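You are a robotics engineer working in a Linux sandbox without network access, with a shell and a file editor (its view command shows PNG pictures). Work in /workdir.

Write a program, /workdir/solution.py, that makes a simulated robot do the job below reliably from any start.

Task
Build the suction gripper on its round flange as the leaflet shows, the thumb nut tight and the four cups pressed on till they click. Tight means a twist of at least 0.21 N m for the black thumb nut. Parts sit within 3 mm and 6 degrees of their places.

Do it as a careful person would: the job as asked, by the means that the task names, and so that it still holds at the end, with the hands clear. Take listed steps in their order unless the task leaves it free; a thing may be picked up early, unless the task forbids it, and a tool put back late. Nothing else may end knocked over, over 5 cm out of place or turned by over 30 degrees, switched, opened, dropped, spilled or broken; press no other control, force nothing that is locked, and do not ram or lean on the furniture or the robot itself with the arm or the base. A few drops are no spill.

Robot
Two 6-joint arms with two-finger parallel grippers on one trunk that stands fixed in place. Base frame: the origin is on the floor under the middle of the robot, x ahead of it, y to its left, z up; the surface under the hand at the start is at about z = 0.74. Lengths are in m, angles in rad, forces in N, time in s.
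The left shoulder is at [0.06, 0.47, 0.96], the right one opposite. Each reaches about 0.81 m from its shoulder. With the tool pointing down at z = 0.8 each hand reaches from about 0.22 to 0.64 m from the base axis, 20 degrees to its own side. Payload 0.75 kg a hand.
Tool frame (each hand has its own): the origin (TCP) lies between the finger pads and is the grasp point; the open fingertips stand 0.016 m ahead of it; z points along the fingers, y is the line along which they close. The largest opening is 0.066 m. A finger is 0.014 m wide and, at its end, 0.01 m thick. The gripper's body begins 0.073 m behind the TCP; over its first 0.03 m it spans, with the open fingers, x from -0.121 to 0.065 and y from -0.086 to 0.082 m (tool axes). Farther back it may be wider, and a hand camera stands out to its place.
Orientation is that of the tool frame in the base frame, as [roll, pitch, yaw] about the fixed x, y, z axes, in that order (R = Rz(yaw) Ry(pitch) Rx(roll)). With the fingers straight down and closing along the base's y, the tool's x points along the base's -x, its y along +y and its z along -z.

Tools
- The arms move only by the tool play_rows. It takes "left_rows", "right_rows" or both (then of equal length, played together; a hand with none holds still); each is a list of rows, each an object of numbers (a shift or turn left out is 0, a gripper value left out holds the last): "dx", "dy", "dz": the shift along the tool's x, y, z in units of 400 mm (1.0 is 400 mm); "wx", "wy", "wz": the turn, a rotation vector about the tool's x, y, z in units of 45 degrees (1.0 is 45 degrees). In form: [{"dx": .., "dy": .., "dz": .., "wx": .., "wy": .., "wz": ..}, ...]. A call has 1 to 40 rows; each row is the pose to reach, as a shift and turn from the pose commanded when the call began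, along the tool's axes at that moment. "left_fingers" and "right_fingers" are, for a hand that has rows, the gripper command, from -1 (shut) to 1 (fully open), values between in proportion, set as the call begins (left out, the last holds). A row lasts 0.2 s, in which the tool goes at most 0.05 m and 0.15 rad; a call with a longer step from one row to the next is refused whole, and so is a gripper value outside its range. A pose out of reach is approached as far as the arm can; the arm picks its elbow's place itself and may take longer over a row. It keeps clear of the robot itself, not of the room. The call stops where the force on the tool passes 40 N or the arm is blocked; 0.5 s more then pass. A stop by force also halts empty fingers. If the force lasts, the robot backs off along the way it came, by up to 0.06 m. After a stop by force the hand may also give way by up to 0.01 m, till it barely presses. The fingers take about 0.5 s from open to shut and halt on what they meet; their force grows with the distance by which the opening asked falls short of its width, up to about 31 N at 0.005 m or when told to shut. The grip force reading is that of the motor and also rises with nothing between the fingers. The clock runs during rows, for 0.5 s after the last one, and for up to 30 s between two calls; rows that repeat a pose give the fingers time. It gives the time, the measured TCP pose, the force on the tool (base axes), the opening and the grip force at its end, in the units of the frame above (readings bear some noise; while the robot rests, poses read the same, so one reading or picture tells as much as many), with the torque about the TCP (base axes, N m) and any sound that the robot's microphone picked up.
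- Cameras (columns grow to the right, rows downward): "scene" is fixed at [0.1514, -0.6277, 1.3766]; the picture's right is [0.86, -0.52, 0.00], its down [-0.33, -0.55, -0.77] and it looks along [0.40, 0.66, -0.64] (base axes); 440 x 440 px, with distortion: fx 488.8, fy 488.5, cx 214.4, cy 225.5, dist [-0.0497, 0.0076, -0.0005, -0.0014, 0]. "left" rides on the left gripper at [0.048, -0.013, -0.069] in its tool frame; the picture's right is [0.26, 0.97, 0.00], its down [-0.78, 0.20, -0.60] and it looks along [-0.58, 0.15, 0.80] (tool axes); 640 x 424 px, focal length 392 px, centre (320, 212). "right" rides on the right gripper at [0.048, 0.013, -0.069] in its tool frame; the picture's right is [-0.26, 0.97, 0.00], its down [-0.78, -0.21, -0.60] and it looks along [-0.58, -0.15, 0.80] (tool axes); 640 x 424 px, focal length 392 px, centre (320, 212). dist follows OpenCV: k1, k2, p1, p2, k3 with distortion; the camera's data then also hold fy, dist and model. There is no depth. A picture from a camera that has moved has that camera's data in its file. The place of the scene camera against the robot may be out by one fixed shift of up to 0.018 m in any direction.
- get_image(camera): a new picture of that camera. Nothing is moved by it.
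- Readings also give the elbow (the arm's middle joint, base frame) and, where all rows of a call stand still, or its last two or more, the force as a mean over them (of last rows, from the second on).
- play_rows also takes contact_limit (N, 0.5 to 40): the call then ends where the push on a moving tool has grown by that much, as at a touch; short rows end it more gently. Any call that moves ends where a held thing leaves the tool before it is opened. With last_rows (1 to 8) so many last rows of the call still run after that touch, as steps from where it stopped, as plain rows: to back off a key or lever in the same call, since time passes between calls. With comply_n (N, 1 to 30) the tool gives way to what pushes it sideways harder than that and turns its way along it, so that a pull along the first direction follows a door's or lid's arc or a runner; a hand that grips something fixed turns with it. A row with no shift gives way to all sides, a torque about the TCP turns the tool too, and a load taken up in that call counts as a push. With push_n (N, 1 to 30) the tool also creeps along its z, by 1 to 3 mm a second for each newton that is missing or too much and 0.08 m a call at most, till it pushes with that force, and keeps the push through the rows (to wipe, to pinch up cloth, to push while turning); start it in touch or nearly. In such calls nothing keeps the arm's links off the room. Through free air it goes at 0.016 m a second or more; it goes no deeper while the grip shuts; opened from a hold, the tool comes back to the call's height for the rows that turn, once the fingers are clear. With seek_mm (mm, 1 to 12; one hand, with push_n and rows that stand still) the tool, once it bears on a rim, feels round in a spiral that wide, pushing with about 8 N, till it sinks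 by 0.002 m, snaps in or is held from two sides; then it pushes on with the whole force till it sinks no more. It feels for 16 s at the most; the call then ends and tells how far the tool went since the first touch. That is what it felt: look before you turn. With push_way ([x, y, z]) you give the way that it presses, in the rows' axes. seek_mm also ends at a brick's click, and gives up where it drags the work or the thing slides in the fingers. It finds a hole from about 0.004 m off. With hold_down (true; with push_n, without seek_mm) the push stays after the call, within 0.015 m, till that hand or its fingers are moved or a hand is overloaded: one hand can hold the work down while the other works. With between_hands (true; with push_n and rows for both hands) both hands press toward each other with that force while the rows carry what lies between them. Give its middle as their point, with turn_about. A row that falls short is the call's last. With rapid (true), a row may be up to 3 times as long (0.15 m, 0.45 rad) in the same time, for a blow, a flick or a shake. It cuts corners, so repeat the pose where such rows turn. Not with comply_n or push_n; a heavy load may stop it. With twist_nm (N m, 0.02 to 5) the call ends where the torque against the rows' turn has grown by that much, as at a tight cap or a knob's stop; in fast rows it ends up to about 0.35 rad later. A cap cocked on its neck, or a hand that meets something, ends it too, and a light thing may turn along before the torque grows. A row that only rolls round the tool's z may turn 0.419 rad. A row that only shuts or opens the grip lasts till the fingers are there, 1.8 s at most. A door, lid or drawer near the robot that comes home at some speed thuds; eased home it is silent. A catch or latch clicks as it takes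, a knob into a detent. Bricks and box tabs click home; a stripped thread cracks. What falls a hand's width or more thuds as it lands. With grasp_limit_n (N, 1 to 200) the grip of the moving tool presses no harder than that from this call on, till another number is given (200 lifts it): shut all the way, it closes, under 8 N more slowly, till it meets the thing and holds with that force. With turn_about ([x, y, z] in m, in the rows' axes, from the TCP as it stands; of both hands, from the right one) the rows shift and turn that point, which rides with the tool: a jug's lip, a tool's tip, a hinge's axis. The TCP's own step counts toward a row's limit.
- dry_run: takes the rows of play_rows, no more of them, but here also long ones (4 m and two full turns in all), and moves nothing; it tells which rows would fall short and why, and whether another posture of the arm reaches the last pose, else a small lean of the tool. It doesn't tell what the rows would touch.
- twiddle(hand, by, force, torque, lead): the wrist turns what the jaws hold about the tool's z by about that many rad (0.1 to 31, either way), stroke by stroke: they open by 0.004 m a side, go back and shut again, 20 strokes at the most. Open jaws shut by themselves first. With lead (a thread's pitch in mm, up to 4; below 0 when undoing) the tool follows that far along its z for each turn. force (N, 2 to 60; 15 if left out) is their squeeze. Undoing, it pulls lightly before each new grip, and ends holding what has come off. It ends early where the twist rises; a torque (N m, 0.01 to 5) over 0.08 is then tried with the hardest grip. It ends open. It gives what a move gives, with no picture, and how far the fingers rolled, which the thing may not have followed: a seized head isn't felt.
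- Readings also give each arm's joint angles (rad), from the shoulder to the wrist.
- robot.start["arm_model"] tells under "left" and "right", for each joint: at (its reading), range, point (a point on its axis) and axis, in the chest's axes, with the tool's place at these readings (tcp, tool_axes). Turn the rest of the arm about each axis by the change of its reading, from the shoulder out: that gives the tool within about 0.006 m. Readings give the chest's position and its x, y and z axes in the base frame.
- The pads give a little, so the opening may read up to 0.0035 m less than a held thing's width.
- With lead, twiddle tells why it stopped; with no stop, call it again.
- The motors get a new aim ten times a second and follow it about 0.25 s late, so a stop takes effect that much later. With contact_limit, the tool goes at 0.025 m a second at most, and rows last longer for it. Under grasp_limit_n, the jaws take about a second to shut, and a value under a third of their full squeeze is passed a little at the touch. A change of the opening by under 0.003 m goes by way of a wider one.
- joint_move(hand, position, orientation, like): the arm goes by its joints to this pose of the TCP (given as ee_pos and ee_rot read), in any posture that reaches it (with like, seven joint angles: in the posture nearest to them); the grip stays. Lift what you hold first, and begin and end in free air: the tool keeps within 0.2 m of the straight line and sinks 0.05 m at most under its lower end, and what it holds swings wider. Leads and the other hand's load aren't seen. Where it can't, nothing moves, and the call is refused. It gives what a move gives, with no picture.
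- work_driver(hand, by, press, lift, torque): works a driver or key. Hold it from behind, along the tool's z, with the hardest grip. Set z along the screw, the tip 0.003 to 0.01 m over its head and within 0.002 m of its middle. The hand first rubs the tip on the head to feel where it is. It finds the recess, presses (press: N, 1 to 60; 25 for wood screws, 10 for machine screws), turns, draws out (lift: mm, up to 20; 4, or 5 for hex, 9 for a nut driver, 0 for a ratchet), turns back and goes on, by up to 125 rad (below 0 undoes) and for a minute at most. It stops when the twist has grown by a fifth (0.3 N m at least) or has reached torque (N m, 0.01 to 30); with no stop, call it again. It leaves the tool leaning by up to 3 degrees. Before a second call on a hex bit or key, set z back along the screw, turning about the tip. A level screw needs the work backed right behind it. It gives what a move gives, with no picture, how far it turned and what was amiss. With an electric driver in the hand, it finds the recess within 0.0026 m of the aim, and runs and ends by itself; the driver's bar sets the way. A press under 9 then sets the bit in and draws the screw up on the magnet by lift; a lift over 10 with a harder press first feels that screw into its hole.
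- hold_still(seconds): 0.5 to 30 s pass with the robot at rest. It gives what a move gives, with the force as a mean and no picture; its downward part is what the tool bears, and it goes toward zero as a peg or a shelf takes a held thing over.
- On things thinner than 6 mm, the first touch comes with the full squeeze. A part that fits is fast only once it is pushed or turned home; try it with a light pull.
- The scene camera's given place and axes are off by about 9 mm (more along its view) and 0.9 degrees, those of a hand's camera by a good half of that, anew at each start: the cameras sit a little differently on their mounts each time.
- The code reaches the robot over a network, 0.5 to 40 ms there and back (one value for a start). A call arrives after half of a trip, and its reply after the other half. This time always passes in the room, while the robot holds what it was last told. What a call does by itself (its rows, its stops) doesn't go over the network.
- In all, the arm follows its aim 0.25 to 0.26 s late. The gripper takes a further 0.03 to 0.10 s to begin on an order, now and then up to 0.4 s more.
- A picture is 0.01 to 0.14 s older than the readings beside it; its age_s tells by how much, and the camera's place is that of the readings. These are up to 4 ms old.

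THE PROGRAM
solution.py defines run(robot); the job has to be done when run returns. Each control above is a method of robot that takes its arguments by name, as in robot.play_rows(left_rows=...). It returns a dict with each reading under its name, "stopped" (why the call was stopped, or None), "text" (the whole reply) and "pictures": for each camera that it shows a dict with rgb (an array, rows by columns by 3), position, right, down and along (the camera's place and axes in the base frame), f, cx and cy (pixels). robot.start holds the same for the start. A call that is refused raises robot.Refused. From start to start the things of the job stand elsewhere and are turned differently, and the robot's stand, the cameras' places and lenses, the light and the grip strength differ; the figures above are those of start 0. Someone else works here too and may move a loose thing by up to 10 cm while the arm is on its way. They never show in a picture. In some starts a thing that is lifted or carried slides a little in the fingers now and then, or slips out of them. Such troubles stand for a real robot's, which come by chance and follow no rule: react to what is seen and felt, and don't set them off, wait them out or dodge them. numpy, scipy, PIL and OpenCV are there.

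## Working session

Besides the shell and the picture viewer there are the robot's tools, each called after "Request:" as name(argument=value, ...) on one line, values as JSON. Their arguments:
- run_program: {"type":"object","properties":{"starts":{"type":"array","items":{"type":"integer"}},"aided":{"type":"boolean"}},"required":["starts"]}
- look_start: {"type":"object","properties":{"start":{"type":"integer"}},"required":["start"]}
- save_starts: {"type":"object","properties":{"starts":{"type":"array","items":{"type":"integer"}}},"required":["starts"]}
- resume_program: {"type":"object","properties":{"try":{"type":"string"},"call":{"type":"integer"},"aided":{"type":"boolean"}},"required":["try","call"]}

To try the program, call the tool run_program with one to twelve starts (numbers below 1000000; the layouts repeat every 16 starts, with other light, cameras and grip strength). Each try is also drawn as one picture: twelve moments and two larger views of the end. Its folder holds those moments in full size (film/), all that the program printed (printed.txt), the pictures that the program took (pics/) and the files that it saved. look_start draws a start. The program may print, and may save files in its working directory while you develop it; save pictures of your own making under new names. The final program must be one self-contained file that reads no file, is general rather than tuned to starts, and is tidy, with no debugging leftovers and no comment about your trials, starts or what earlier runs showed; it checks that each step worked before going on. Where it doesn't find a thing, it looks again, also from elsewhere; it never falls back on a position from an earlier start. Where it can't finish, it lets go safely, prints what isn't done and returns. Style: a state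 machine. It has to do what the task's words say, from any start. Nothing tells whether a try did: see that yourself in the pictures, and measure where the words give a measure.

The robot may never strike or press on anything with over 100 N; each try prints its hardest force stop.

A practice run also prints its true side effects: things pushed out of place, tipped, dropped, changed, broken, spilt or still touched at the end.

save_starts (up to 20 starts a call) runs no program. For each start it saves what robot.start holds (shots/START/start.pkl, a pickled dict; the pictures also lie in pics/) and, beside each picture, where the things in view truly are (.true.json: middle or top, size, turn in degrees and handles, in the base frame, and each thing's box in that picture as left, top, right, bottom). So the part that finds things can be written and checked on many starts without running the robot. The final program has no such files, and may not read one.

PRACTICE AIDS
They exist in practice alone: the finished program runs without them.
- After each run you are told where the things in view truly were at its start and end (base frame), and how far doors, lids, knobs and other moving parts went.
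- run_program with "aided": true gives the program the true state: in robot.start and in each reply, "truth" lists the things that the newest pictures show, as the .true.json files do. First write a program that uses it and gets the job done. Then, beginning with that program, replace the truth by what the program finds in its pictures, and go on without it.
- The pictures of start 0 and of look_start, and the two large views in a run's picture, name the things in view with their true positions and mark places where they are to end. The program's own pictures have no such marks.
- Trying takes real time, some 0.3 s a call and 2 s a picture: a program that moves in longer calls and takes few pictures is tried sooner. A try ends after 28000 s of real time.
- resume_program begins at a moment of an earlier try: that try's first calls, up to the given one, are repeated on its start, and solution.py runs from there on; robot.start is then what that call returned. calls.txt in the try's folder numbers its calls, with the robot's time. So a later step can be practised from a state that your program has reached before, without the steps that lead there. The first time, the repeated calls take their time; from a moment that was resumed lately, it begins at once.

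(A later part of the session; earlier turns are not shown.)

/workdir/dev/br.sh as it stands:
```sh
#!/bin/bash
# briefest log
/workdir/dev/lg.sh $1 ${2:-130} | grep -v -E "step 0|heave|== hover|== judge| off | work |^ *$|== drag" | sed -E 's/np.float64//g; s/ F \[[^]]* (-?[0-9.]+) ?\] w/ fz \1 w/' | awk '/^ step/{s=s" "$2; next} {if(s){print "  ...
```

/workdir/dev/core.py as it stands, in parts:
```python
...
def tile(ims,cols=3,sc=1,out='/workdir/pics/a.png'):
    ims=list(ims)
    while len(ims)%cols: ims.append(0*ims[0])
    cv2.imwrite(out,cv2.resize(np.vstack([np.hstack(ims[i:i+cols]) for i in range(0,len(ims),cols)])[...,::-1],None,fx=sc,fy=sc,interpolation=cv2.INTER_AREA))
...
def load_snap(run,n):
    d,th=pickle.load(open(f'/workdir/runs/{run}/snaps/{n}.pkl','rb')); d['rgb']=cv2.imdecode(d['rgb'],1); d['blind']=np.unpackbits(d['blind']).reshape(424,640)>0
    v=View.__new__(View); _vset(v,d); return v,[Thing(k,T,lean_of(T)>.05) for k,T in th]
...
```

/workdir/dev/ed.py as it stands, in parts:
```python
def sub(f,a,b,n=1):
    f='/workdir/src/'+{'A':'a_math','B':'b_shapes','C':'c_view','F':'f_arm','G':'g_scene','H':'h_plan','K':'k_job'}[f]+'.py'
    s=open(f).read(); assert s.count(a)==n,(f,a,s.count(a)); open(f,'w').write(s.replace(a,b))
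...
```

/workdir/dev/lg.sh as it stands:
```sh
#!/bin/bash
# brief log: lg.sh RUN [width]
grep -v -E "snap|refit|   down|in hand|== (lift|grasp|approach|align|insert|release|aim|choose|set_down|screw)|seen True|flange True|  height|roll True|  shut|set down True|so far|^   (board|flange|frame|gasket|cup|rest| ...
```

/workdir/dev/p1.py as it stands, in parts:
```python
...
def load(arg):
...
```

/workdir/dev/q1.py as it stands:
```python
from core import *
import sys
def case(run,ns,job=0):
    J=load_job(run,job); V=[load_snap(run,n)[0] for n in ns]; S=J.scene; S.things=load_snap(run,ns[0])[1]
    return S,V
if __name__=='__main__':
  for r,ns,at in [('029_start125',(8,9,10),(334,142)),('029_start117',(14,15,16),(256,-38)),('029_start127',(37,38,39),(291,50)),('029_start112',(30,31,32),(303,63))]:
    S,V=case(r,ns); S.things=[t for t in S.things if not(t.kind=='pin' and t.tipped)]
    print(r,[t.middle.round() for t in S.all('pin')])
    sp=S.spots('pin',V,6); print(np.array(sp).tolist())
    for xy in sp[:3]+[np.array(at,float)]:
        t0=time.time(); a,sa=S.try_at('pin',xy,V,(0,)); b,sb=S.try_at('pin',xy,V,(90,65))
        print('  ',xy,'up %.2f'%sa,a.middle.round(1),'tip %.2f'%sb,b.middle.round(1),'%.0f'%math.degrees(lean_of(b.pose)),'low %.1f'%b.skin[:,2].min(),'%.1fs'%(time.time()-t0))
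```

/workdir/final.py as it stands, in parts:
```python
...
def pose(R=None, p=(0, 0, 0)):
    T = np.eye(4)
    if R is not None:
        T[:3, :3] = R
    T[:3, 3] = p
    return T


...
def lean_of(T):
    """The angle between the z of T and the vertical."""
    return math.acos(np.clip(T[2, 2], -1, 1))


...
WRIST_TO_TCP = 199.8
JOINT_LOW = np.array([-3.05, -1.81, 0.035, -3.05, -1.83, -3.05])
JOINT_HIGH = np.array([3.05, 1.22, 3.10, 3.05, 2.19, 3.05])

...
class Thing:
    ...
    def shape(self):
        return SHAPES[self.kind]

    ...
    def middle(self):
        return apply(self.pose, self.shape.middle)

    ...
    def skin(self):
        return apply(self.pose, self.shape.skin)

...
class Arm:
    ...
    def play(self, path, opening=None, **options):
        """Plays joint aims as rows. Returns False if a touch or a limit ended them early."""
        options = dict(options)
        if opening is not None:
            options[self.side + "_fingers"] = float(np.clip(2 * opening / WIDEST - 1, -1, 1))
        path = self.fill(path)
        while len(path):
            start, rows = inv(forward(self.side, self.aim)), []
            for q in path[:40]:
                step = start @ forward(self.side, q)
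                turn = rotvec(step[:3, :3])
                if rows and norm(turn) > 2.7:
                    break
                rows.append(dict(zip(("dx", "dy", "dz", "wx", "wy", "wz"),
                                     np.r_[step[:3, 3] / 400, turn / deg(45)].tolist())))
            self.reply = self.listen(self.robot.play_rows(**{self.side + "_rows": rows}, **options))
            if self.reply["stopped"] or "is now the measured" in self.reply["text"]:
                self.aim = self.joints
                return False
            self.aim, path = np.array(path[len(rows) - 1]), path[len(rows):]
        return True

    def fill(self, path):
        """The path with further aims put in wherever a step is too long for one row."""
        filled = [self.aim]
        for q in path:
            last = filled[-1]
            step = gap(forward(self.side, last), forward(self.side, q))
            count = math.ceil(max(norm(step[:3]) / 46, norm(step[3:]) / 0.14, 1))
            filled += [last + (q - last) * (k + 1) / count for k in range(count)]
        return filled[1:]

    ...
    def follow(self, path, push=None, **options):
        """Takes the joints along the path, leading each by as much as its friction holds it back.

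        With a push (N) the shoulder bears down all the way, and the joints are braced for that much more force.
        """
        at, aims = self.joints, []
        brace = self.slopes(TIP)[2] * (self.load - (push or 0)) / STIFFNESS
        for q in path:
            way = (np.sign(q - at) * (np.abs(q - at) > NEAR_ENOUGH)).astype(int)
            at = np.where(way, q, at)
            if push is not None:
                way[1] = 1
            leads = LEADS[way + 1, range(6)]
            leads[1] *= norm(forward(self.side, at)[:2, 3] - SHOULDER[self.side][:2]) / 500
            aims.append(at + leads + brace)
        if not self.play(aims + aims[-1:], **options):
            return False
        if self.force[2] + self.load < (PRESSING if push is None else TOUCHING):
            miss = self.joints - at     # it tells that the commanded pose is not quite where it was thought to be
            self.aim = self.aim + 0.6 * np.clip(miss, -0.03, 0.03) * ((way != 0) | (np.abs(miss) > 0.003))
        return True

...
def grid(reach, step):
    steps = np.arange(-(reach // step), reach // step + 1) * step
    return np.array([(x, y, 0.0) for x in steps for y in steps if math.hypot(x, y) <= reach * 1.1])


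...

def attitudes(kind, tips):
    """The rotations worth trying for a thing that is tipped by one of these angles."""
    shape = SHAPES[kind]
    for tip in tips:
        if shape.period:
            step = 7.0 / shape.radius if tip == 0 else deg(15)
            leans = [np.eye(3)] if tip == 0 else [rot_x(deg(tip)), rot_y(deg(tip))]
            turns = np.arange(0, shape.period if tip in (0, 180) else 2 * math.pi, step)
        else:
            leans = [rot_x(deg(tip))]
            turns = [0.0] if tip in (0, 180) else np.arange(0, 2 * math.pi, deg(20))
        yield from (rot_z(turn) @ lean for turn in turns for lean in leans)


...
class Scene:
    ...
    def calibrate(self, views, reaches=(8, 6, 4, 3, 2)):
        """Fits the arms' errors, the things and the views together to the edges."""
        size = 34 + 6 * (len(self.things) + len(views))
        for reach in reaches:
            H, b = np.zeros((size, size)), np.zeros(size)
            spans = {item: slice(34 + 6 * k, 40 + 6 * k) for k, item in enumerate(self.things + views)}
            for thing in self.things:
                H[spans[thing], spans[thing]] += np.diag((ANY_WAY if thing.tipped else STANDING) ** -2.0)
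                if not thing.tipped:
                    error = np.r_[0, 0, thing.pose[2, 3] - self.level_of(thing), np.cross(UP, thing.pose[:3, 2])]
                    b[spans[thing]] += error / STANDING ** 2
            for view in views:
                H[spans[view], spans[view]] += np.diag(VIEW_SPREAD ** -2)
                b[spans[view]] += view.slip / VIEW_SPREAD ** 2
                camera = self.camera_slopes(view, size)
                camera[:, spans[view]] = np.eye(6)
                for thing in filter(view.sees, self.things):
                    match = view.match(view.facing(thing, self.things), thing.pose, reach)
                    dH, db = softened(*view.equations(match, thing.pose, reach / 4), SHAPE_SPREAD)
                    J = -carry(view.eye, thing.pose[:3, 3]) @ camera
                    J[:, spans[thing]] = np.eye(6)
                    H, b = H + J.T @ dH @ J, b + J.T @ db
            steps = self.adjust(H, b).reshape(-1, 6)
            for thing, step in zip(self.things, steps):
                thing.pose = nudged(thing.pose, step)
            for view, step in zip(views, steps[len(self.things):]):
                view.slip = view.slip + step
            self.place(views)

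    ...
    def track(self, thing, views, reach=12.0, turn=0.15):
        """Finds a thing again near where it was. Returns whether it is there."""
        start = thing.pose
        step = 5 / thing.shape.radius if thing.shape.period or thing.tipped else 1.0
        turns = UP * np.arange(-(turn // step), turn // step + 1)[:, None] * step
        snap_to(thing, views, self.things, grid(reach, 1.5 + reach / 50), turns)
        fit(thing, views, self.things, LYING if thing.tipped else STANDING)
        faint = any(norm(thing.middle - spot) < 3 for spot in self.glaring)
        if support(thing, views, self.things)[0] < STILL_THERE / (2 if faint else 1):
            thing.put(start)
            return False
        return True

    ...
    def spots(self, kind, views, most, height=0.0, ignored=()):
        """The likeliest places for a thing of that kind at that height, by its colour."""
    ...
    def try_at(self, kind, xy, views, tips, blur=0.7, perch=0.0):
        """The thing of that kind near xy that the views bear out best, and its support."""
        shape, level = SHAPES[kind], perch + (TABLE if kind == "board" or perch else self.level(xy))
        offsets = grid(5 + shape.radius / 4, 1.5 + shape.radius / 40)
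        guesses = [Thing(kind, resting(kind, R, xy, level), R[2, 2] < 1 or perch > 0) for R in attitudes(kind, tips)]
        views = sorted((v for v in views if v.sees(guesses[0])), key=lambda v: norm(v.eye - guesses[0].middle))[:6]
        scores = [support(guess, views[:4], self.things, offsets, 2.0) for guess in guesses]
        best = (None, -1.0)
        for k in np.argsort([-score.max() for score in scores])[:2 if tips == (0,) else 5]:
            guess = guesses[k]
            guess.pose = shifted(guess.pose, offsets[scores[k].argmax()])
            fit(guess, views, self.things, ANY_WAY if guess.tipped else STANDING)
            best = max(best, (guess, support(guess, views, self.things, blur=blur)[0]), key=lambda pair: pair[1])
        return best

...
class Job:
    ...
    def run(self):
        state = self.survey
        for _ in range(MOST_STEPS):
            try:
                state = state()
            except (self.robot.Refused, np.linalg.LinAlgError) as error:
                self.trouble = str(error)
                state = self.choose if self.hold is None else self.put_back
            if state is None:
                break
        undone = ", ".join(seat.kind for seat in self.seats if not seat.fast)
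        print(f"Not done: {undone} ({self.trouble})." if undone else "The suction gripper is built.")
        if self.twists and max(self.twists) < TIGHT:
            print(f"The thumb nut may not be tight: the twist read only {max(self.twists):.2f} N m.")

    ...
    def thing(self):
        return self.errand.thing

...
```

View /workdir/pics/a.png

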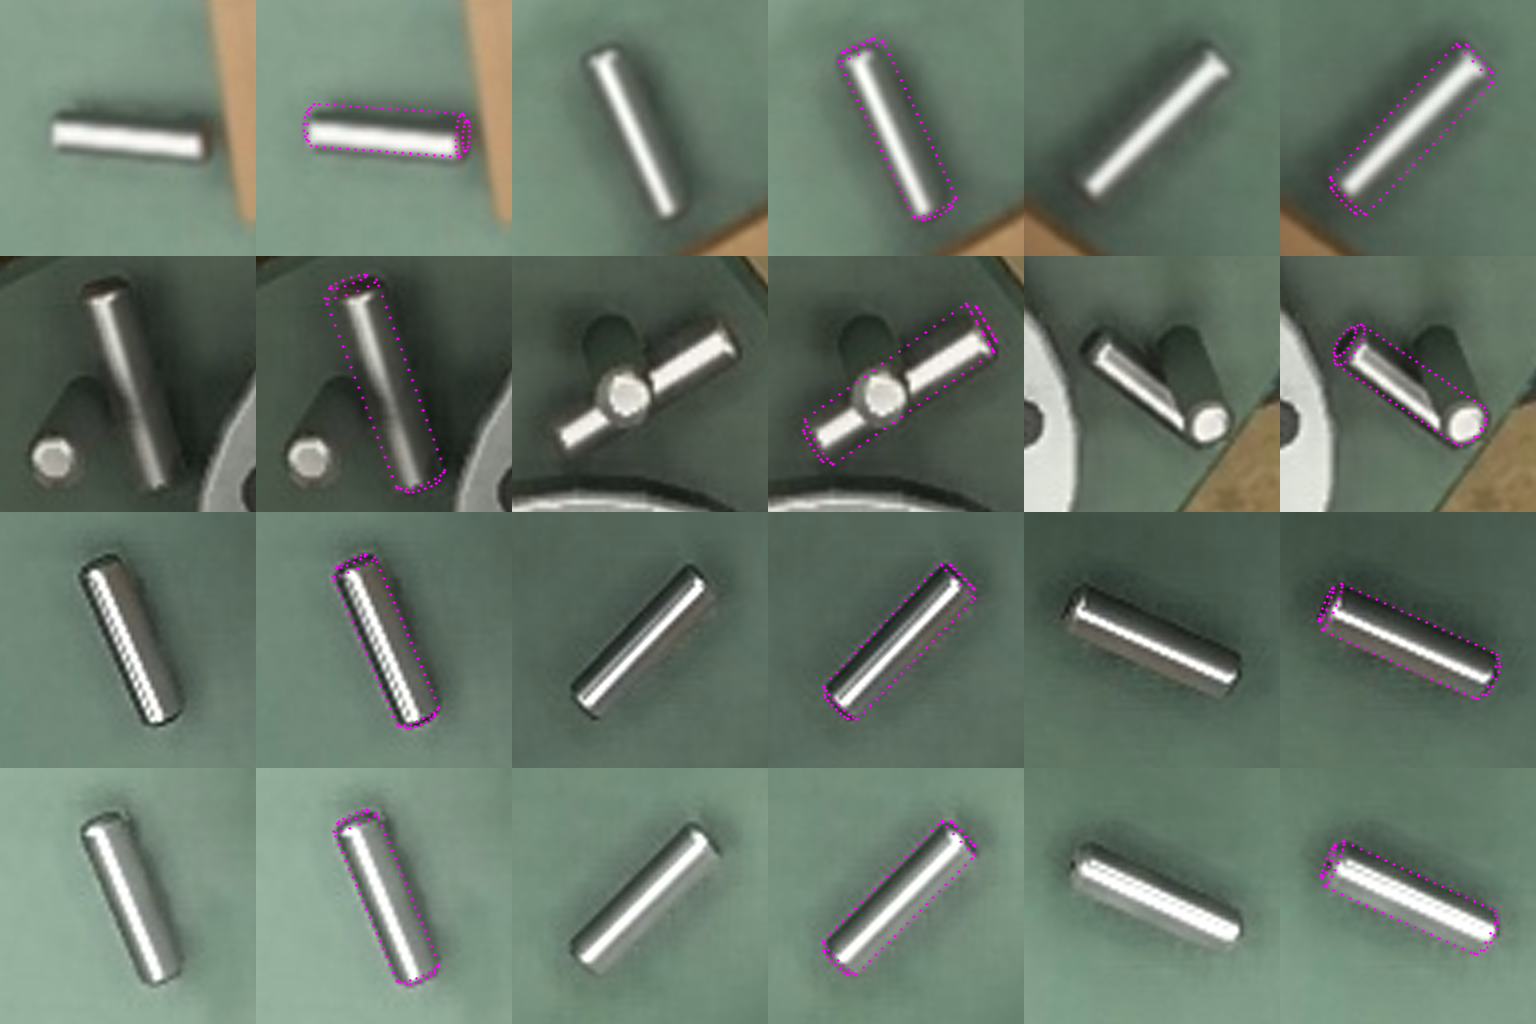

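```bash
cd /workdir; for r in 113 121; do echo "#### $r"; dev/br.sh 029_start$r 120 | grep -v "on flange" | head -75; done
```

```text
#### 113
== survey 0 t 0
 errand l pin (280,-25) cost 0.5 take 0.4 lean 7 open 16 slant 7 -> seat
 FORCED DROP pin [291. 11. 849.]
 flight stopped None fz -0.5 w0.4
== recover 47 t 116
 slipped fz -0.5 w0.4
== find 51 t 121
 found pin [396. 173.3 753.3] lean 92
 errand l flange (352,137) cost 3.8 take 0.1 lean 0 open 16 slant 0 -> [335. 100.] 0
 drag [0. 0. 0.] 445.46
== leave 100 t 190
 errand r pin (424,-237) cost 2.3 take 1.1 lean 22 open 16 slant 22 -> seat
 CHECK [('pin', (0.0))]
 errand l pin (395,173) cost 11.5 take 5.2 lean 47 open 16 slant 45 -> seat
 seen False [0. 0. 0.] sup -0.01
== find 150 t 277
 found pin [335.1 73.2 791.2] lean 67
 errand l pin (335,73) cost 16.5 take 7.5 lean 19 open 10 slant 52 -> seat
 flange False [0. 0. 0. 0.] sup 0.00
 aside [20. 60. 10.]
 flange False [0. 0. 0. 0.] sup 0.20
   stalls 1 2 3 4
 flange False [0. 0. 0. 0.] sup 0.17
== draw_out 197 t 390
 aside [20. 60. 10.]
 flange False [0. 0. 0. 0.] sup 0.30
   stalls 1 2 3 4
 flange False [0. 0. 0. 0.] sup 0.14
== draw_out 221 t 420
 aside [20. 60. 10.]
 flange False [0. 0. 0. 0.] sup 0.30
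   stalls 1 2 3 4
 flange False [0. 0. 0. 0.] sup 0.18
== draw_out 243 t 448
== put_back 245 t 450
== leave 251 t 462
== find 256 t 467
== find 262 t 479
 found pin [316.2 -10. 743.1] lean 92
 errand l pin (316,-9) cost 18.4 take 0.9 lean 2 open 16 slant 90 -> [405. 190.] 90
== leave 312 t 638
== find 317 t 643
== find 323 t 655
== find 352 t 739
 found pin [342.2 72.5 805.4] lean 97
 errand l pin (342,72) cost 13.7 take 7.6 lean 30 open 16 slant 52 -> seat
 errand l pin (351,77) cost 8.0 take 3.6 lean 39 open 16 slant 45 -> seat
== find 404 t 925
== find 410 t 941
== find 439 t 1035
 found pin [342.1 77.2 799.7] lean 81
 errand l pin (342,77) cost 16.9 take 13.8 lean 43 open 16 slant 37 -> seat
 errand l pin (350,76) cost 13.7 take 9.2 lean 43 open 16 slant 37 -> seat
 errand l pin (356,83) cost 10.9 take 4.7 lean 26 open 16 slant 52 -> seat
 errand l pin (348,76) cost 13.8 take 11.0 lean 52 open 16 slant 29 -> seat
 seen False [0. 0. 0.] sup 0.16
== find 487 t 1252
== find 493 t 1268
== find 522 t 1366
 found pin [342.3 72.7 804.7] lean 98
 errand l pin (342,72) cost 18.4 take 13.9 lean 44 open 16 slant 37 -> seat
 seen False [0. 0. 0.] sup 0.06
== find 561 t 1533
== find 567 t 1547
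== find 596 t 1639
 found pin [345.4 76.7 787. ] lean 94
 errand l flange (324,69) cost 17.8 take 0.1 lean 0 open 16 slant 0 -> [345. 180.] 0
 drag [0. 0. 0.] 481.16
== leave 698 t 1861
 set down False [0. 0. 0.] sup 0.42
== find_base 703 t 1866
 errand l pin (345,76) cost 14.1 take 8.4 lean 43 open 16 slant 52 -> seat
 seen False [0. 0. 0.] sup 0.00
== find 711 t 1895
 found pin [289.5 66.8 742.3] lean 90
#### 121
== survey 0 t 0
 errand l flange (392,-49) cost 12.5 take 2.6 lean 29 open 16 slant 29 -> [455. 170.] 0
 drag [-21.32 13.05 0. ] 558.11
== leave 79 t 141
 errand l pin (330,45) cost 0.2 take 0.2 lean 0 open 16 slant 0 -> seat
 FORCED DROP pin [455. 197. 796.]
== recover 110 t 180
 slipped fz 0.4 w0.3
 CHECK [('pin', (0.3))]
 errand r pin (528,-410) cost 4.0 take 0.2 lean 7 open 16 slant 7 -> [295. 40.] 0
== leave 142 t 235
 errand l pin (294,40) cost 0.2 take 0.1 lean 0 open 16 slant 0 -> seat
 CHECK [('pin', (-0.4))]
 errand l gasket (401,53) cost 0.5 take 0.5 lean 0 open 16 slant 0 -> seat
 aside [-60. -20. 10.]
 CHECK [('gasket', (0.9))]
 errand l frame (537,26) cost 13.4 take 1.5 lean 15 open 15 slant 14 -> [425. 20.] 0
== leave 261 t 398
 errand l frame (424,18) cost 3.1 take 2.6 lean 14 open 15 slant 14 -> seat
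 FORCED DROP frame [441. 103. 864.]
 flight stopped None fz -0.7 w0.0
== recover 281 t 426
 slipped fz -0.7 w0.0
== find 285 t 431
 found frame [418.6 112.8 765.5] lean 4
 errand l frame (418,112) cost 12.3 take 2.0 lean 4 open 15 slant 7 -> [425. 20.] 0
== leave 313 t 501
 errand l frame (425,17) cost 1.3 take 0.9 lean 15 open 15 slant 14 -> seat
 aside [-60. 20. 10.]
 CHECK [('frame', (0.5))]
 errand r washer (282,-185) cost 4.4 take 0.2 lean 7 open 16 slant 7 -> [295. 40.] 0
== leave 387 t 599
 errand l washer (295,41) cost 0.2 take 0.1 lean 0 open 16 slant 0 -> seat
 CHECK [('washer', (0.4))]
 errand l nut (289,-103) cost 2.9 take 1.9 lean 22 open 16 slant 22 -> seat
 FORCED DROP nut [419. 112. 872.]
 flight stopped None fz -1.8 w0.0
== recover 447 t 690
 slipped fz -1.8 w0.0
 CHECK [('nut', inf)]
 CHECK [('nut', inf)]
== find 463 t 721
== find 469 t 738
 gone cup
 found cup [ 327.3 -338.2 753.8] lean 0
== find 498 t 814
 found nut [ 311.9 -315.2 756.3] lean 89
 errand r nut (311,-315) cost 12.8 take 2.6 lean 0 open 0 slant 0 -> shove [-35. -20. 0.]
== shove 538 t 956
 shove [ 0.1 0.1 -0.7] fz -1.3 w0.0
 shove [-0.3 -0.2 -0.7] fz -2.4 w0.0
 shove [ 0.5 -0.3 -0.8] fz -2.2 w0.0
 shove [-0.5 -0.7 -0.6] fz -3.1 w0.0
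== find 549 t 971
 found nut [ 290.4 -321.3 755.4] lean 91
 errand r nut (290,-321) cost 28.6 take 2.3 lean 32 open 16 slant 120 -> [365. 10.] 90
== leave 575 t 1020
== find 580 t 1025
 found nut [364.8 9.6 755.4] lean 90
 errand r nut (364,9) cost 27.5 take 2.0 lean 29 open 16 slant 120 -> [365. 10.] 90
== leave 608 t 1078
== find 613 t 1082
 found nut [353.3 6.6 754.8] lean 90
 errand r nut (353,6) cost 28.5 take 2.9 lean 32 open 16 slant 120 -> [365. 10.] 90
== leave 641 t 1138
== find 646 t 1142
 found nut [361.8 7.6 755.6] lean 90
 errand r nut (361,7) cost 27.7 take 2.2 lean 29 open 16 slant 120 -> [365. 10.] 90
== leave 675 t 1198
== find 680 t 1203
 found nut [354.4 6.1 755.5] lean 90
 errand r nut (354,6) cost 28.2 take 2.6 lean 32 open 16 slant 120 -> [365. 10.] 90
== leave 708 t 1258
== find 713 t 1263
 found nut [361.3 8.4 755.7] lean 90
```

```bash
cd /workdir; for r in 114 122; do echo "#### $r"; dev/br.sh 029_start$r 120 | grep -v -E "on flange|aside|drag \[|slipped|flight stopped|CHECK \[\('(pin|gasket|frame|washer)', \(-?0" | awk '/FORCED DROP nut/{f=1} f' | head -64; done
```

```text
#### 114
 FORCED DROP nut [360. 50. 819.]
   stalls 1 2 3 4
 CHECK [('nut', (7.4))]
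 errand none
== tighten 438 t 747
 TIGHT 0.35 -0.12
 errand r cup (441,-332) cost 0.9 take 0.1 lean 7 open 16 slant 7 -> seat
 FORCED DROP cup [299. 44. 837.]
== recover 467 t 807
 CHECK [('cup', inf)]
 CHECK [('cup', inf)]
== find 484 t 844
== find 491 t 864
== find 520 t 949
 errand r cup (364,-347) cost 0.9 take 0.1 lean 7 open 16 slant 7 -> seat
   stalls 1 2 3 4
== draw_out 585 t 1132
   stalls 1 2 3 4
== draw_out 605 t 1158
   stalls 1 2 3 4
== draw_out 623 t 1184
   stalls 1 2 3 4
== draw_out 641 t 1209
== put_back 643 t 1210
== leave 652 t 1226
 errand r cup (546,-181) cost 1.2 take 0.7 lean 15 open 16 slant 14 -> seat
   stalls 1 1 2 3 4
== draw_out 688 t 1278
   stalls 1 2 3 4
== draw_out 706 t 1304
   stalls 1 2 1 2 3 4
== draw_out 727 t 1336
   stalls 1 2 3 4
== draw_out 745 t 1361
== put_back 747 t 1363
== leave 756 t 1373
 errand r cup (365,-346) cost 4.0 take 3.5 lean 15 open 16 slant 14 -> seat
   stalls 1 2 1 2 3 4
== draw_out 792 t 1432
   stalls 1 2 3 4
== draw_out 810 t 1457
   stalls 1 2 3 4
== draw_out 828 t 1482
   stalls 1 2 1 2 3 4
== draw_out 849 t 1514
== put_back 851 t 1516
== leave 859 t 1530
 errand r cup (546,-181) cost 4.2 take 3.7 lean 15 open 16 slant 14 -> seat
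   stalls 1 2 3 4
== draw_out 895 t 1591
   stalls 1 2 3 4
== draw_out 913 t 1616
   stalls 1 2 3 4
== draw_out 931 t 1641
   stalls 1 1 2 3 4
== draw_out 951 t 1670
== put_back 953 t 1672
== leave 963 t 1691
 errand l cup (532,30) cost 4.9 take 3.0 lean 30 open 16 slant 29 -> seat
 CHECK [('cup', (-0.0))]
 errand r cup (364,-345) cost 0.8 take 0.1 lean 7 open 16 slant 7 -> seat
   stalls 1 2 3 4
== draw_out 1037 t 1805
   stalls 1 2 3 4
#### 122
 FORCED DROP nut [315. 19. 756.]
== leave 342 t 530
 errand l nut (315,20) cost 0.2 take 0.2 lean 0 open 16 slant 0 -> seat
   stalls 1
 CHECK [('nut', (7.4))]
 errand none
== tighten 501 t 846
 TIGHT 0.33 -0.01
 errand l cup (292,85) cost 0.0 take 0.0 lean 0 open 16 slant 0 -> seat
 FORCED DROP cup [321. 137. 863.]
== recover 526 t 891
 CHECK [('cup', inf)]
 CHECK [('cup', inf)]
== find 543 t 927
== find 549 t 942
== find 578 t 1027
 errand l cup (376,287) cost 0.1 take 0.1 lean 0 open 16 slant 0 -> seat
   stalls 1 2 3 4
== draw_out 644 t 1218
   stalls 1 2 3 4
== draw_out 662 t 1243
   stalls 1 2 3 4
== draw_out 680 t 1268
   stalls 1 2 3 4
== draw_out 698 t 1293
== put_back 700 t 1295
== leave 709 t 1312
 errand l cup (276,-28) cost 0.5 take 0.4 lean 7 open 16 slant 7 -> seat
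   stalls 1 2 3 4
== draw_out 744 t 1370
   stalls 1 2 3 4
== draw_out 762 t 1395
   stalls 1 2 3 4
== draw_out 780 t 1420
   stalls 1 2 3 4
== draw_out 798 t 1445
== put_back 800 t 1447
== leave 809 t 1463
 errand l cup (540,130) cost 1.3 take 0.9 lean 15 open 16 slant 14 -> seat
   stalls 1 2 3 4
== draw_out 842 t 1515
   stalls 1 2 3 4
== draw_out 860 t 1540
   stalls 1 2 3 4
== draw_out 878 t 1566
   stalls 1 2 3 4
== draw_out 896 t 1591
== put_back 898 t 1592
== leave 906 t 1606
 errand l cup (378,287) cost 3.1 take 3.1 lean 0 open 16 slant 0 -> seat
   stalls 1 2 3 4 1 2 3 4
== draw_out 944 t 1668
   stalls 1 2 3 4
== draw_out 962 t 1694
   stalls 1 2 3 4
== draw_out 981 t 1719
   stalls 1 2 3 4
== draw_out 999 t 1744
== put_back 1001 t 1746
== leave 1009 t 1758
 errand l cup (276,-26) cost 4.2 take 4.0 lean 7 open 16 slant 7 -> seat
   stalls 1 2 3 4
== draw_out 1042 t 1808
   stalls 1 2 3 4
```

```bash
cd /workdir; for r in 114 122; do echo "#### $r"; awk '/FORCED DROP cup/{f=1} f' runs/029_start$r/log.txt | grep -E "snap [0-9]|== |on flange|height|CHECK" | awk '/snap/{gsub(/[^0-9]/,""); s=s" "$0; next} {if(s)print "     snaps"s; s=""; print}' | head -22 | cut -c1-150; done
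```

```text
#### 114
== recover 467 t 807
== release 467 t 807
     snaps 69 70 71
    height [ 0.04  -0.016  8.94   0.     0.001 -0.   ] sup 0.07
  CHECK [('cup', inf)]
     snaps 72 73 74
    height [ 0.001 -0.063  8.672 -0.     0.001  0.   ] sup 0.09
  CHECK [('cup', inf)]
== find 484 t 844
     snaps 75 76 77
== find 491 t 864
     snaps 78 79 80 81 82 83 84 85 86 87 88 89 90 91
== find 520 t 949
     snaps 92 93 94 95 96 97 98 99 100 101 102 103 104 105
== choose 555 t 1065
== approach 555 t 1065
     snaps 106 107
== grasp 560 t 1093
== lift 565 t 1098
     snaps 108
== aim 568 t 1101
== align 568 t 1101
#### 122
== recover 526 t 891
== release 526 t 891
     snaps 84 85 86
    height [-0.026 -0.036  5.007 -0.002  0.    -0.   ] sup 0.20
  CHECK [('cup', inf)]
     snaps 87 88 89
    height [ 0.081 -0.121  5.4    0.001 -0.003  0.   ] sup 0.20
  CHECK [('cup', inf)]
== find 543 t 927
     snaps 90 91 92
== find 549 t 942
     snaps 93 94 95 96 97 98 99 100 101 102 103 104 105 106
== find 578 t 1027
     snaps 107 108 109 110 111 112 113 114 115 116 117 118 119 120
== choose 613 t 1146
== approach 613 t 1146
     snaps 121 122
== grasp 619 t 1177
== lift 624 t 1183
     snaps 123
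== aim 627 t 1186
== align 627 t 1186
```

```bash
cd /workdir/dev; export OMP_NUM_THREADS=1 OPENBLAS_NUM_THREADS=1; cat > _a.py <<'E'
from core import *
S=[('029_start114',(69,70,71)),('029_start122',(84,85,86))]
tile([load_snap(r,n)[0].rgb for r,ns in S for n in ns],3,0.8)
E
python3 _a.py
```

```text
(no output)
```

View /workdir/pics/a.png

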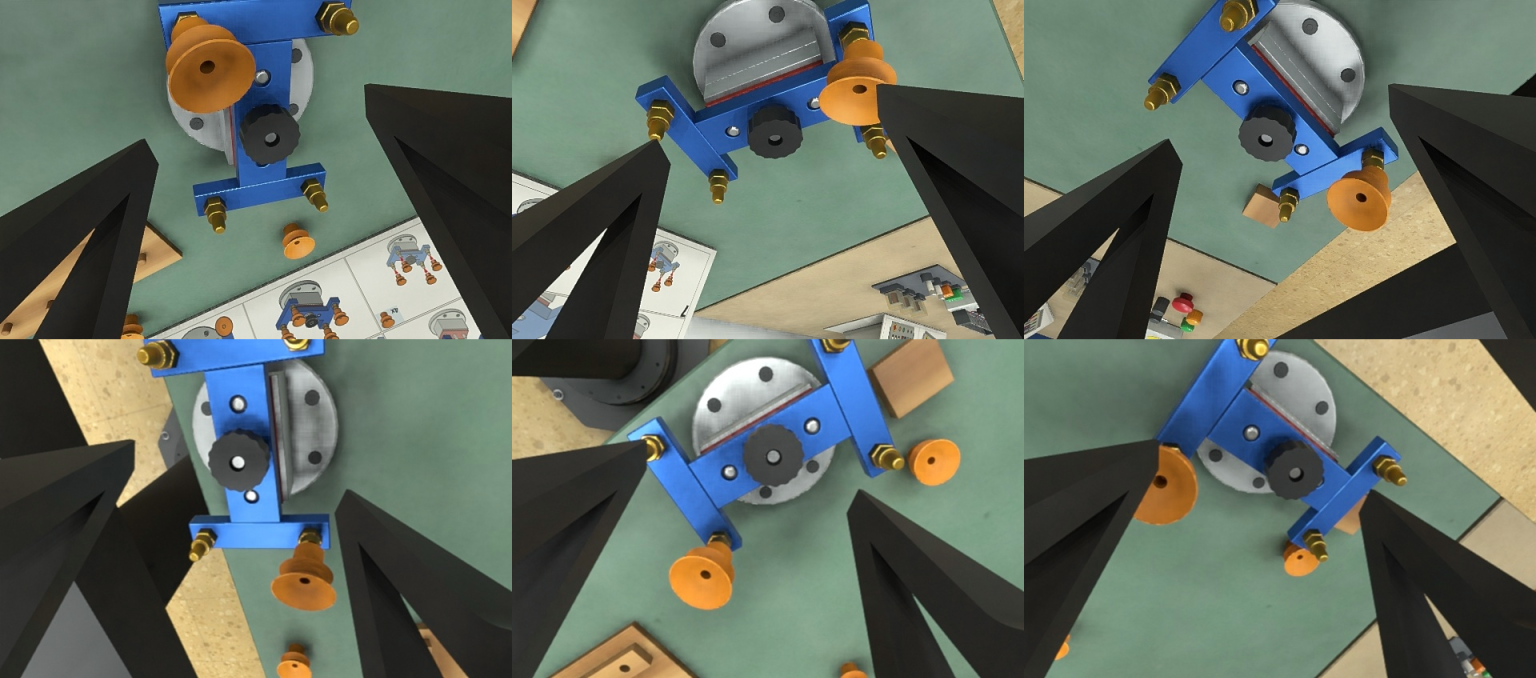

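```bash
cd /workdir; for d in runs/0{19,20,21,22,23,24,25,26,27,28}_start*; do [ -f $d/log.txt ] || continue; grep -E "^== |errand|slipped|flight stopped" $d/log.txt | awk -v r=$(basename $d) '/errand/{e=$3" "$NF; s=""} /^== /{s=s" "$2"@"$5} /slipped/{print r, e, s, $0}' | sed -E 's/F \[.*\] w/w/' | cut -c1-230; done | head -30; grep -l "left the tool\|leaves the tool\|lost" runs/02[5-8]*/replies.txt | head; grep -h -o "[^|]*\(slid\|slip\|left the\)[^|]*" runs/02[5-8]*/replies.txt | sort | uniq -c | head
```

```text
021_start35 flange 0.0)  approach@71 grasp@110 lift@115 recover@118   slipped w 7.2 g 27
021_start35 cup seat  approach@1812 grasp@1815 lift@1821 aim@1824 align@1824 aim@1847 align@1847 aim@1878 align@1878 aim@1908 align@1908 aim@1938 align@1938 aim@1972 align@1972 aim@2005 align@2005 put_back@2005 set_down@2005 recov
021_start49 cup seat  approach@1722 grasp@1724 lift@1731 aim@1734 align@1734 aim@1853 align@1853 aim@1997 align@1997 aim@2130 align@2130 recover@2163   slipped w 0.2 g 16
021_start49 cup seat  approach@2309 grasp@2325 lift@2330 aim@2333 align@2333 aim@2447 align@2447 aim@2585 align@2585 recover@2619   slipped w 0.0 g 17
023_start48 gasket seat  approach@314 grasp@323 lift@329 aim@332 align@332 aim@346 align@346 aim@365 align@365 aim@384 align@384 recover@402   slipped w 0.0 g 18
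025_start67 washer seat  approach@512 grasp@524 lift@530 aim@532 align@532 recover@534   slipped w 0.0 g 25
027_start90 gasket seat  approach@262 grasp@271 lift@277 aim@279 align@279 recover@289   slipped w 0.0 g 26
027_start94 cup seat  approach@1008 grasp@1021 lift@1027 aim@1030 align@1030 recover@1032   slipped w 0.0 g 19
runs/025_start67/replies.txt
runs/027_start90/replies.txt
runs/027_start94/replies.txt
      1  stopped in row 10 (left hand): the held thing left the tool; the commanded pose is now the measured one
      1  stopped in row 3 (left hand): the held thing left the tool; the commanded pose is now the measured one
      1  stopped in row 4 (right hand): the held thing left the tool; the commanded pose is now the measured one
```

```bash
cd /workdir; grep -c "out of reach" runs/02[5-9]_start*/replies.txt | grep -v ":0"; grep -h -o "out of reach[^|]*" runs/02[3-9]_start*/replies.txt | cut -c1-170 | sed -E 's/row [0-9]+//g' | sort | uniq -c | sort -rn | head; python3 - <<'E'
import pickle
s=pickle.load(open('/workdir/shots/0/start.pkl','rb'))
m=s['arm_model']['left']
print({k:(v if k!='joints' else None) for k,v in m.items()} if isinstance(m,dict) else m)
for j in m.get('joints',[]): print(j['at'],j['range'])
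E
cat dev/ed.py dev/p1.py
```

```text
runs/029_start125/replies.txt:2
      1 out of reach, approached as far as the arm can:  (: joint 5 at its end (1 is at the shoulder); short by 0.013 m and 0.0 rad) 
      1 out of reach, approached as far as the arm can:  (: joint 5 at its end (1 is at the shoulder); short by 0.003 m and 0.052 rad) 
{'at': [0.68504, 0.037, 0.0, 1.62246, -0.00035, 1.49138, 0.68225], 'range': [[-3.05433, 3.05433], [-1.81514, 1.22173], [0.0, 0.0], [0.03491, 3.10669], [-3.05433, 3.05433], [-1.8326, 2.19911], [-3.05433, 3.05433]], 'point': [[0.06, 0.47, -0.048], [0.06, 0.47, 0.0], [0.06, 0.47, 0.0], [0.1147, 0.4253, 0.2976], [0.2689, 0.2993, 0.2799], [0.3461, 0.2363, 0.271], [0.3453, 0.2369, 0.1663]], 'axis': [[0.0, 0.0, -1.0], [0.6327, 0.7744, 0.0], [0.0, 0.0, 0.0], [0.6327, 0.7744, 0.0], [-0.7714, 0.6302, 0.0885], [0.6327, 0.7744, 0.0003], [0.0069, -0.006, 1.0]], 'slides': [False, False, False, False, False, False, False], 'tcp': [0.3448, 0.2375, 0.0713], 'tool_axes': [[-1.0, 0.002, 0.0061], [0.002, 1.0, 0.006], [-0.0061, 0.006, -1.0]]}
def sub(f,a,b,n=1):
    f='/workdir/src/'+{'A':'a_math','B':'b_shapes','C':'c_view','F':'f_arm','G':'g_scene','H':'h_plan','K':'k_job'}[f]+'.py'
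    s=open(f).read(); assert s.count(a)==n,(f,a,s.count(a)); open(f,'w').write(s.replace(a,b))
def cut(f,a,b,new):
    f='/workdir/src/'+{'A':'a_math','B':'b_shapes','C':'c_view','F':'f_arm','G':'g_scene','H':'h_plan','K':'k_job'}[f]+'.py'
    s=open(f).read(); assert s.count(a)==1,(a,s.count(a)); i=s.index(a); j=s.index(b,i); open(f,'w').write(s[:i]+new+s[j:])
# offline: play the plan on a surveyed scene (N), on true places (tN) or on a dumped job (RUN:n)
from core import *
import sys,time
LOG[0]=sys.stdout if os.environ.get('V') else None
def load(arg):
    if ':' in arg:
        J=load_job(*arg.split(':'))
        for a in J.arms.values(): a.load=0
        return J
    st=16 if arg[0]=='t' else int(arg)
    S,V=pickle.load(open(f'/workdir/dev/scene{st}.pkl','rb'))
    for t in S.things: t.riders=[]
    S.glaring=[]; S.map_heights(V)
    if arg[0]=='t':
        S.things=true_things(truth_of(int(arg[1:]))); S.heights[:,60:255]=0; S.heights[80:540,255:270]=0; S.open[80:540,40:270]=True
        for a in S.arms.values(): a.errors[:]=0
    J=Job.__new__(Job); J.scene=S; J.arms=S.arms; J.planner=Planner(S); J.seats=leaflet(); J.moves=Counter(); return J
def play(J,most=30):
    S,P,fl=J.scene,J.planner,J.flange
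    for n in range(most):
        seat=next((s for s in J.seats if not s.part),None)
        if not seat: break
        t0=time.time(); e=J.plan(seat)
        if e.cost>5 or not e.seat: print('  ',seat.kind,desc(e),'%.0fs'%(time.time()-t0))
        if e.cost==math.inf:
            t=J.loose(seat.kind)[0]; seat.part=t; t.put(P.seat_pose(seat)); fl.riders.append(t); continue
        t=e.thing
        if e.seat: e.seat.part=t; t.put(P.seat_pose(e.seat)); fl.riders.append(t); continue
        J.moves[t]+=1
        if e.grasp and e.shift is not None: T=shifted(t.pose,e.shift)
        elif e.grasp:
            T=e.left
            if t.kind=='cup' and lean_of(T)>.5: T=resting('cup',rot_z(heading(T[:3,2]))@rot_y(deg(70)),e.spot,TABLE)
        else:
            R=t.pose[:3,:3]; R=R if t.kind in('pin','cup') else turn_onto(R[:,2],UP*np.sign(R[2,2]))@R
            T=resting(t.kind,R,t.middle[:2]+e.shift[:2]*.85,TABLE)
        t.put(T)
if __name__=='__main__':
  for arg in sys.argv[1:]: print('==',arg); play(load(arg))
```

```bash
cd /workdir/dev; export OMP_NUM_THREADS=1 OPENBLAS_NUM_THREADS=1; cat > _e.py <<'E'
from ed import *
sub('F','''            if self.reply["stopped"] or "is now the measured" in self.reply["text"]:''',
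'''            if self.reply["stopped"] or any(words in self.reply["text"] for words in ("now the measured", "out of reach")):''')
sub('F','''norm(step[3:]) / 0.14, 1))''','''norm(step[3:]) / 0.14, np.abs(q - last).max() / 0.3, 1))''')
sub('F','''aims.append(at + leads + brace)''','''aims.append(np.clip(at + leads + brace, JOINT_LOW, JOINT_HIGH))''')
sub('A','''JOINT_LOW = np.array([-3.05, -1.81, 0.035, -3.05, -1.83, -3.05])
JOINT_HIGH = np.array([3.05, 1.22, 3.10, 3.05, 2.19, 3.05])''','''JOINT_LOW = np.array([-3.04, -1.8, 0.05, -3.04, -1.82, -3.04])
JOINT_HIGH = np.array([3.04, 1.21, 3.09, 3.04, 2.18, 3.04])''')
sub('K','''                self.trouble = str(error)
''','''                self.trouble = str(error)
                for arm in self.arms.values():
                    arm.aim = arm.joints
''')
sub('G','''def attitudes(kind, tips):''','''def freedom(thing, if_tipped):
    """The spread for a fit. A pin that lies flat is kept on its level, as its glint would lead the fit astray."""
    flat = thing.kind == "pin" and abs(thing.pose[2, 2]) < 0.1
    return if_tipped if thing.tipped and not flat else STANDING


def attitudes(kind, tips):''')
sub('G','''fit(thing, views, self.things, LYING if thing.tipped else STANDING)''','''fit(thing, views, self.things, freedom(thing, LYING))''')
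sub('G','''fit(guess, views, self.things, ANY_WAY if guess.tipped else STANDING)''','''fit(guess, views, self.things, freedom(guess, ANY_WAY))''')
sub('G','''np.diag((ANY_WAY if thing.tipped else STANDING) ** -2.0)''','''np.diag(freedom(thing, ANY_WAY) ** -2.0)''')
sub('G','''offsets = grid(5 + shape.radius / 4, 1.5 + shape.radius / 40)''','''offsets = grid(5 + (shape.radius if tips == (0,) else shape.size) / 4, 1.5 + shape.radius / 40)''')
E
python3 _e.py; cat > q3.py <<'E'
from q1 import *
C=[('029_start125',(8,9,10),(341,141)),('029_start117',(14,15,16),(255,-32)),('029_start127',(37,38,39),(295,50)),('029_start112',(30,31,32),(305,68)),
('029_start117',range(17,31),(255,-32)),('029_start127',range(40,54),(295,50)),('029_start112',range(42,56),(305,68)),('029_start127',range(54,68),(295,50))]
for r,ns,at in C:
    S,V=case(r,list(ns)); S.things=[t for t in S.things if not(t.kind=='pin' and t.tipped)]
    sp=S.spots('pin',V,6); print(r,at,np.array(sp).astype(int).tolist())
    for xy in sp[:3]:
        a,sa=S.try_at('pin',xy,V,(0,)); b,sb=S.try_at('pin',xy,V,(90,65))
        print('  ',xy,'up %.2f'%sa,'tip %.2f'%sb,b.middle.round(1),'%.0f'%math.degrees(lean_of(b.pose)),'low %.1f'%b.skin[:,2].min())
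# lying fits on pins that stand
for st in (16,19,21,22,23,26):
    S,V=pickle.load(open(f'/workdir/dev/scene{st}.pkl','rb')); pins=S.all('pin'); S.things=[t for t in S.things if t.kind!='pin']
    for t in S.things: t.riders=[]
    print(st,['%.2f/%.2f'%(S.try_at('pin',xy,V,(0,))[1],S.try_at('pin',xy,V,(90,65))[1]) for xy in S.spots('pin',V,5)])
E
python3 q3.py
```

```text
029_start125 (341, 141) [[350, 138], [332, 142], [360, 152], [630, 126], [620, 124], [616, 134]]
   [350. 138.] up 0.03 tip 0.47 [340.9 139.7 743.9] 90 low 740.0
   [332. 142.] up -0.02 tip 0.46 [340.8 141.3 743.9] 90 low 739.9
   [360. 152.] up 0.06 tip 0.51 [367.6 154.5 743.9] 90 low 740.0
029_start117 (255, -32) [[246, -30], [264, -34], [612, -194], [628, -202], [616, -180], [608, 56]]
   [246. -30.] up -0.01 tip 0.47 [255.  -32.2 744. ] 90 low 740.0
   [264. -34.] up 0.10 tip 0.47 [255.3 -32.5 744. ] 90 low 740.0
   [ 612. -194.] up 0.02 tip 0.04 [ 616.8 -194.   749.5] 65 low 740.0
029_start127 (295, 50) [[296, 58], [296, 44], [598, 212], [612, 222], [602, 202], [616, 212]]
   [296.  58.] up -0.01 tip 0.54 [295.2  50.2 743.9] 90 low 740.0
   [296.  44.] up -0.04 tip 0.55 [295.2  50.2 743.9] 90 low 740.0
   [598. 212.] up 0.01 tip 0.05 [612.7 207.5 753.6] 58 low 742.7
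029_start112 (305, 68) [[306, 60], [306, 76], [630, 180], [614, -50], [628, -52], [632, 170]]
   [306.  60.] up -0.05 tip 0.51 [305.7  68.3 743.9] 90 low 740.0
   [306.  76.] up -0.04 tip 0.51 [305.7  68.3 744. ] 90 low 740.0
   [630. 180.] up 0.01 tip 0.06 [634.8 176.8 749.5] 65 low 740.0
029_start117 (255, -32) [[246, -30], [266, -34], [264, -24], [314, 74], [260, -4], [360, -200]]
   [246. -30.] up 0.04 tip 0.33 [253.9 -27.3 744. ] 90 low 740.1
   [266. -34.] up -0.02 tip 0.38 [256.5 -29.  743.9] 90 low 740.0
   [264. -24.] up 0.08 tip 0.40 [256.  -30.1 744.1] 90 low 740.1
029_start127 (295, 50) [[296, 42], [296, 56], [392, -238], [308, 4], [382, -234], [378, 74]]
   [296.  42.] up 0.13 tip 0.48 [295.5  49.8 743.8] 90 low 739.8
   [296.  56.] up 0.11 tip 0.48 [295.5  49.8 743.8] 90 low 739.8
   [ 392. -238.] up 0.08 tip 0.20 [ 382.9 -242.6  749.2] 56 low 738.1
029_start112 (305, 68) [[306, 60], [306, 76], [386, -20], [672, 316], [318, 204], [330, 204]]
   [306.  60.] up 0.11 tip 0.51 [305.7  68.  743.9] 90 low 739.9
   [306.  76.] up 0.10 tip 0.51 [305.7  68.  743.9] 90 low 739.9
   [386. -20.] up 0.15 tip 0.15 [376.7 -19.5 750.1] 65 low 740.7
029_start127 (295, 50) [[384, 44], [384, 64], [296, 42], [376, 34], [296, 54], [378, -278]]
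   [384.  44.] up 0.18 tip 0.18 [379.1  51.1 750.8] 63 low 740.9
   [384.  64.] up 0.12 tip 0.28 [376.9  64.8 739.4] 59 low 728.8
   [296.  42.] up 0.05 tip 0.50 [296.5  49.9 743.9] 90 low 739.9Traceback (most recent call last):
  File "/workdir/dev/q3.py", line 14, in <module>
    print(st,['%.2f/%.2f'%(S.try_at('pin',xy,V,(0,))[1],S.try_at('pin',xy,V,(90,65))[1]) for xy in S.spots('pin',V,5)])
                                                                                                   ~~~~~~~^^^^^^^^^^^
  File "/workdir/src/g_scene.py", line 360, in spots
    likely *= (self.open & (self.heights < 15)) * np.interp(aside, (0, 20, 80, 90), (1, 0.5, 0.5, 0))
                            ^^^^^^^^^^^^
AttributeError: 'Scene' object has no attribute 'heights'
```

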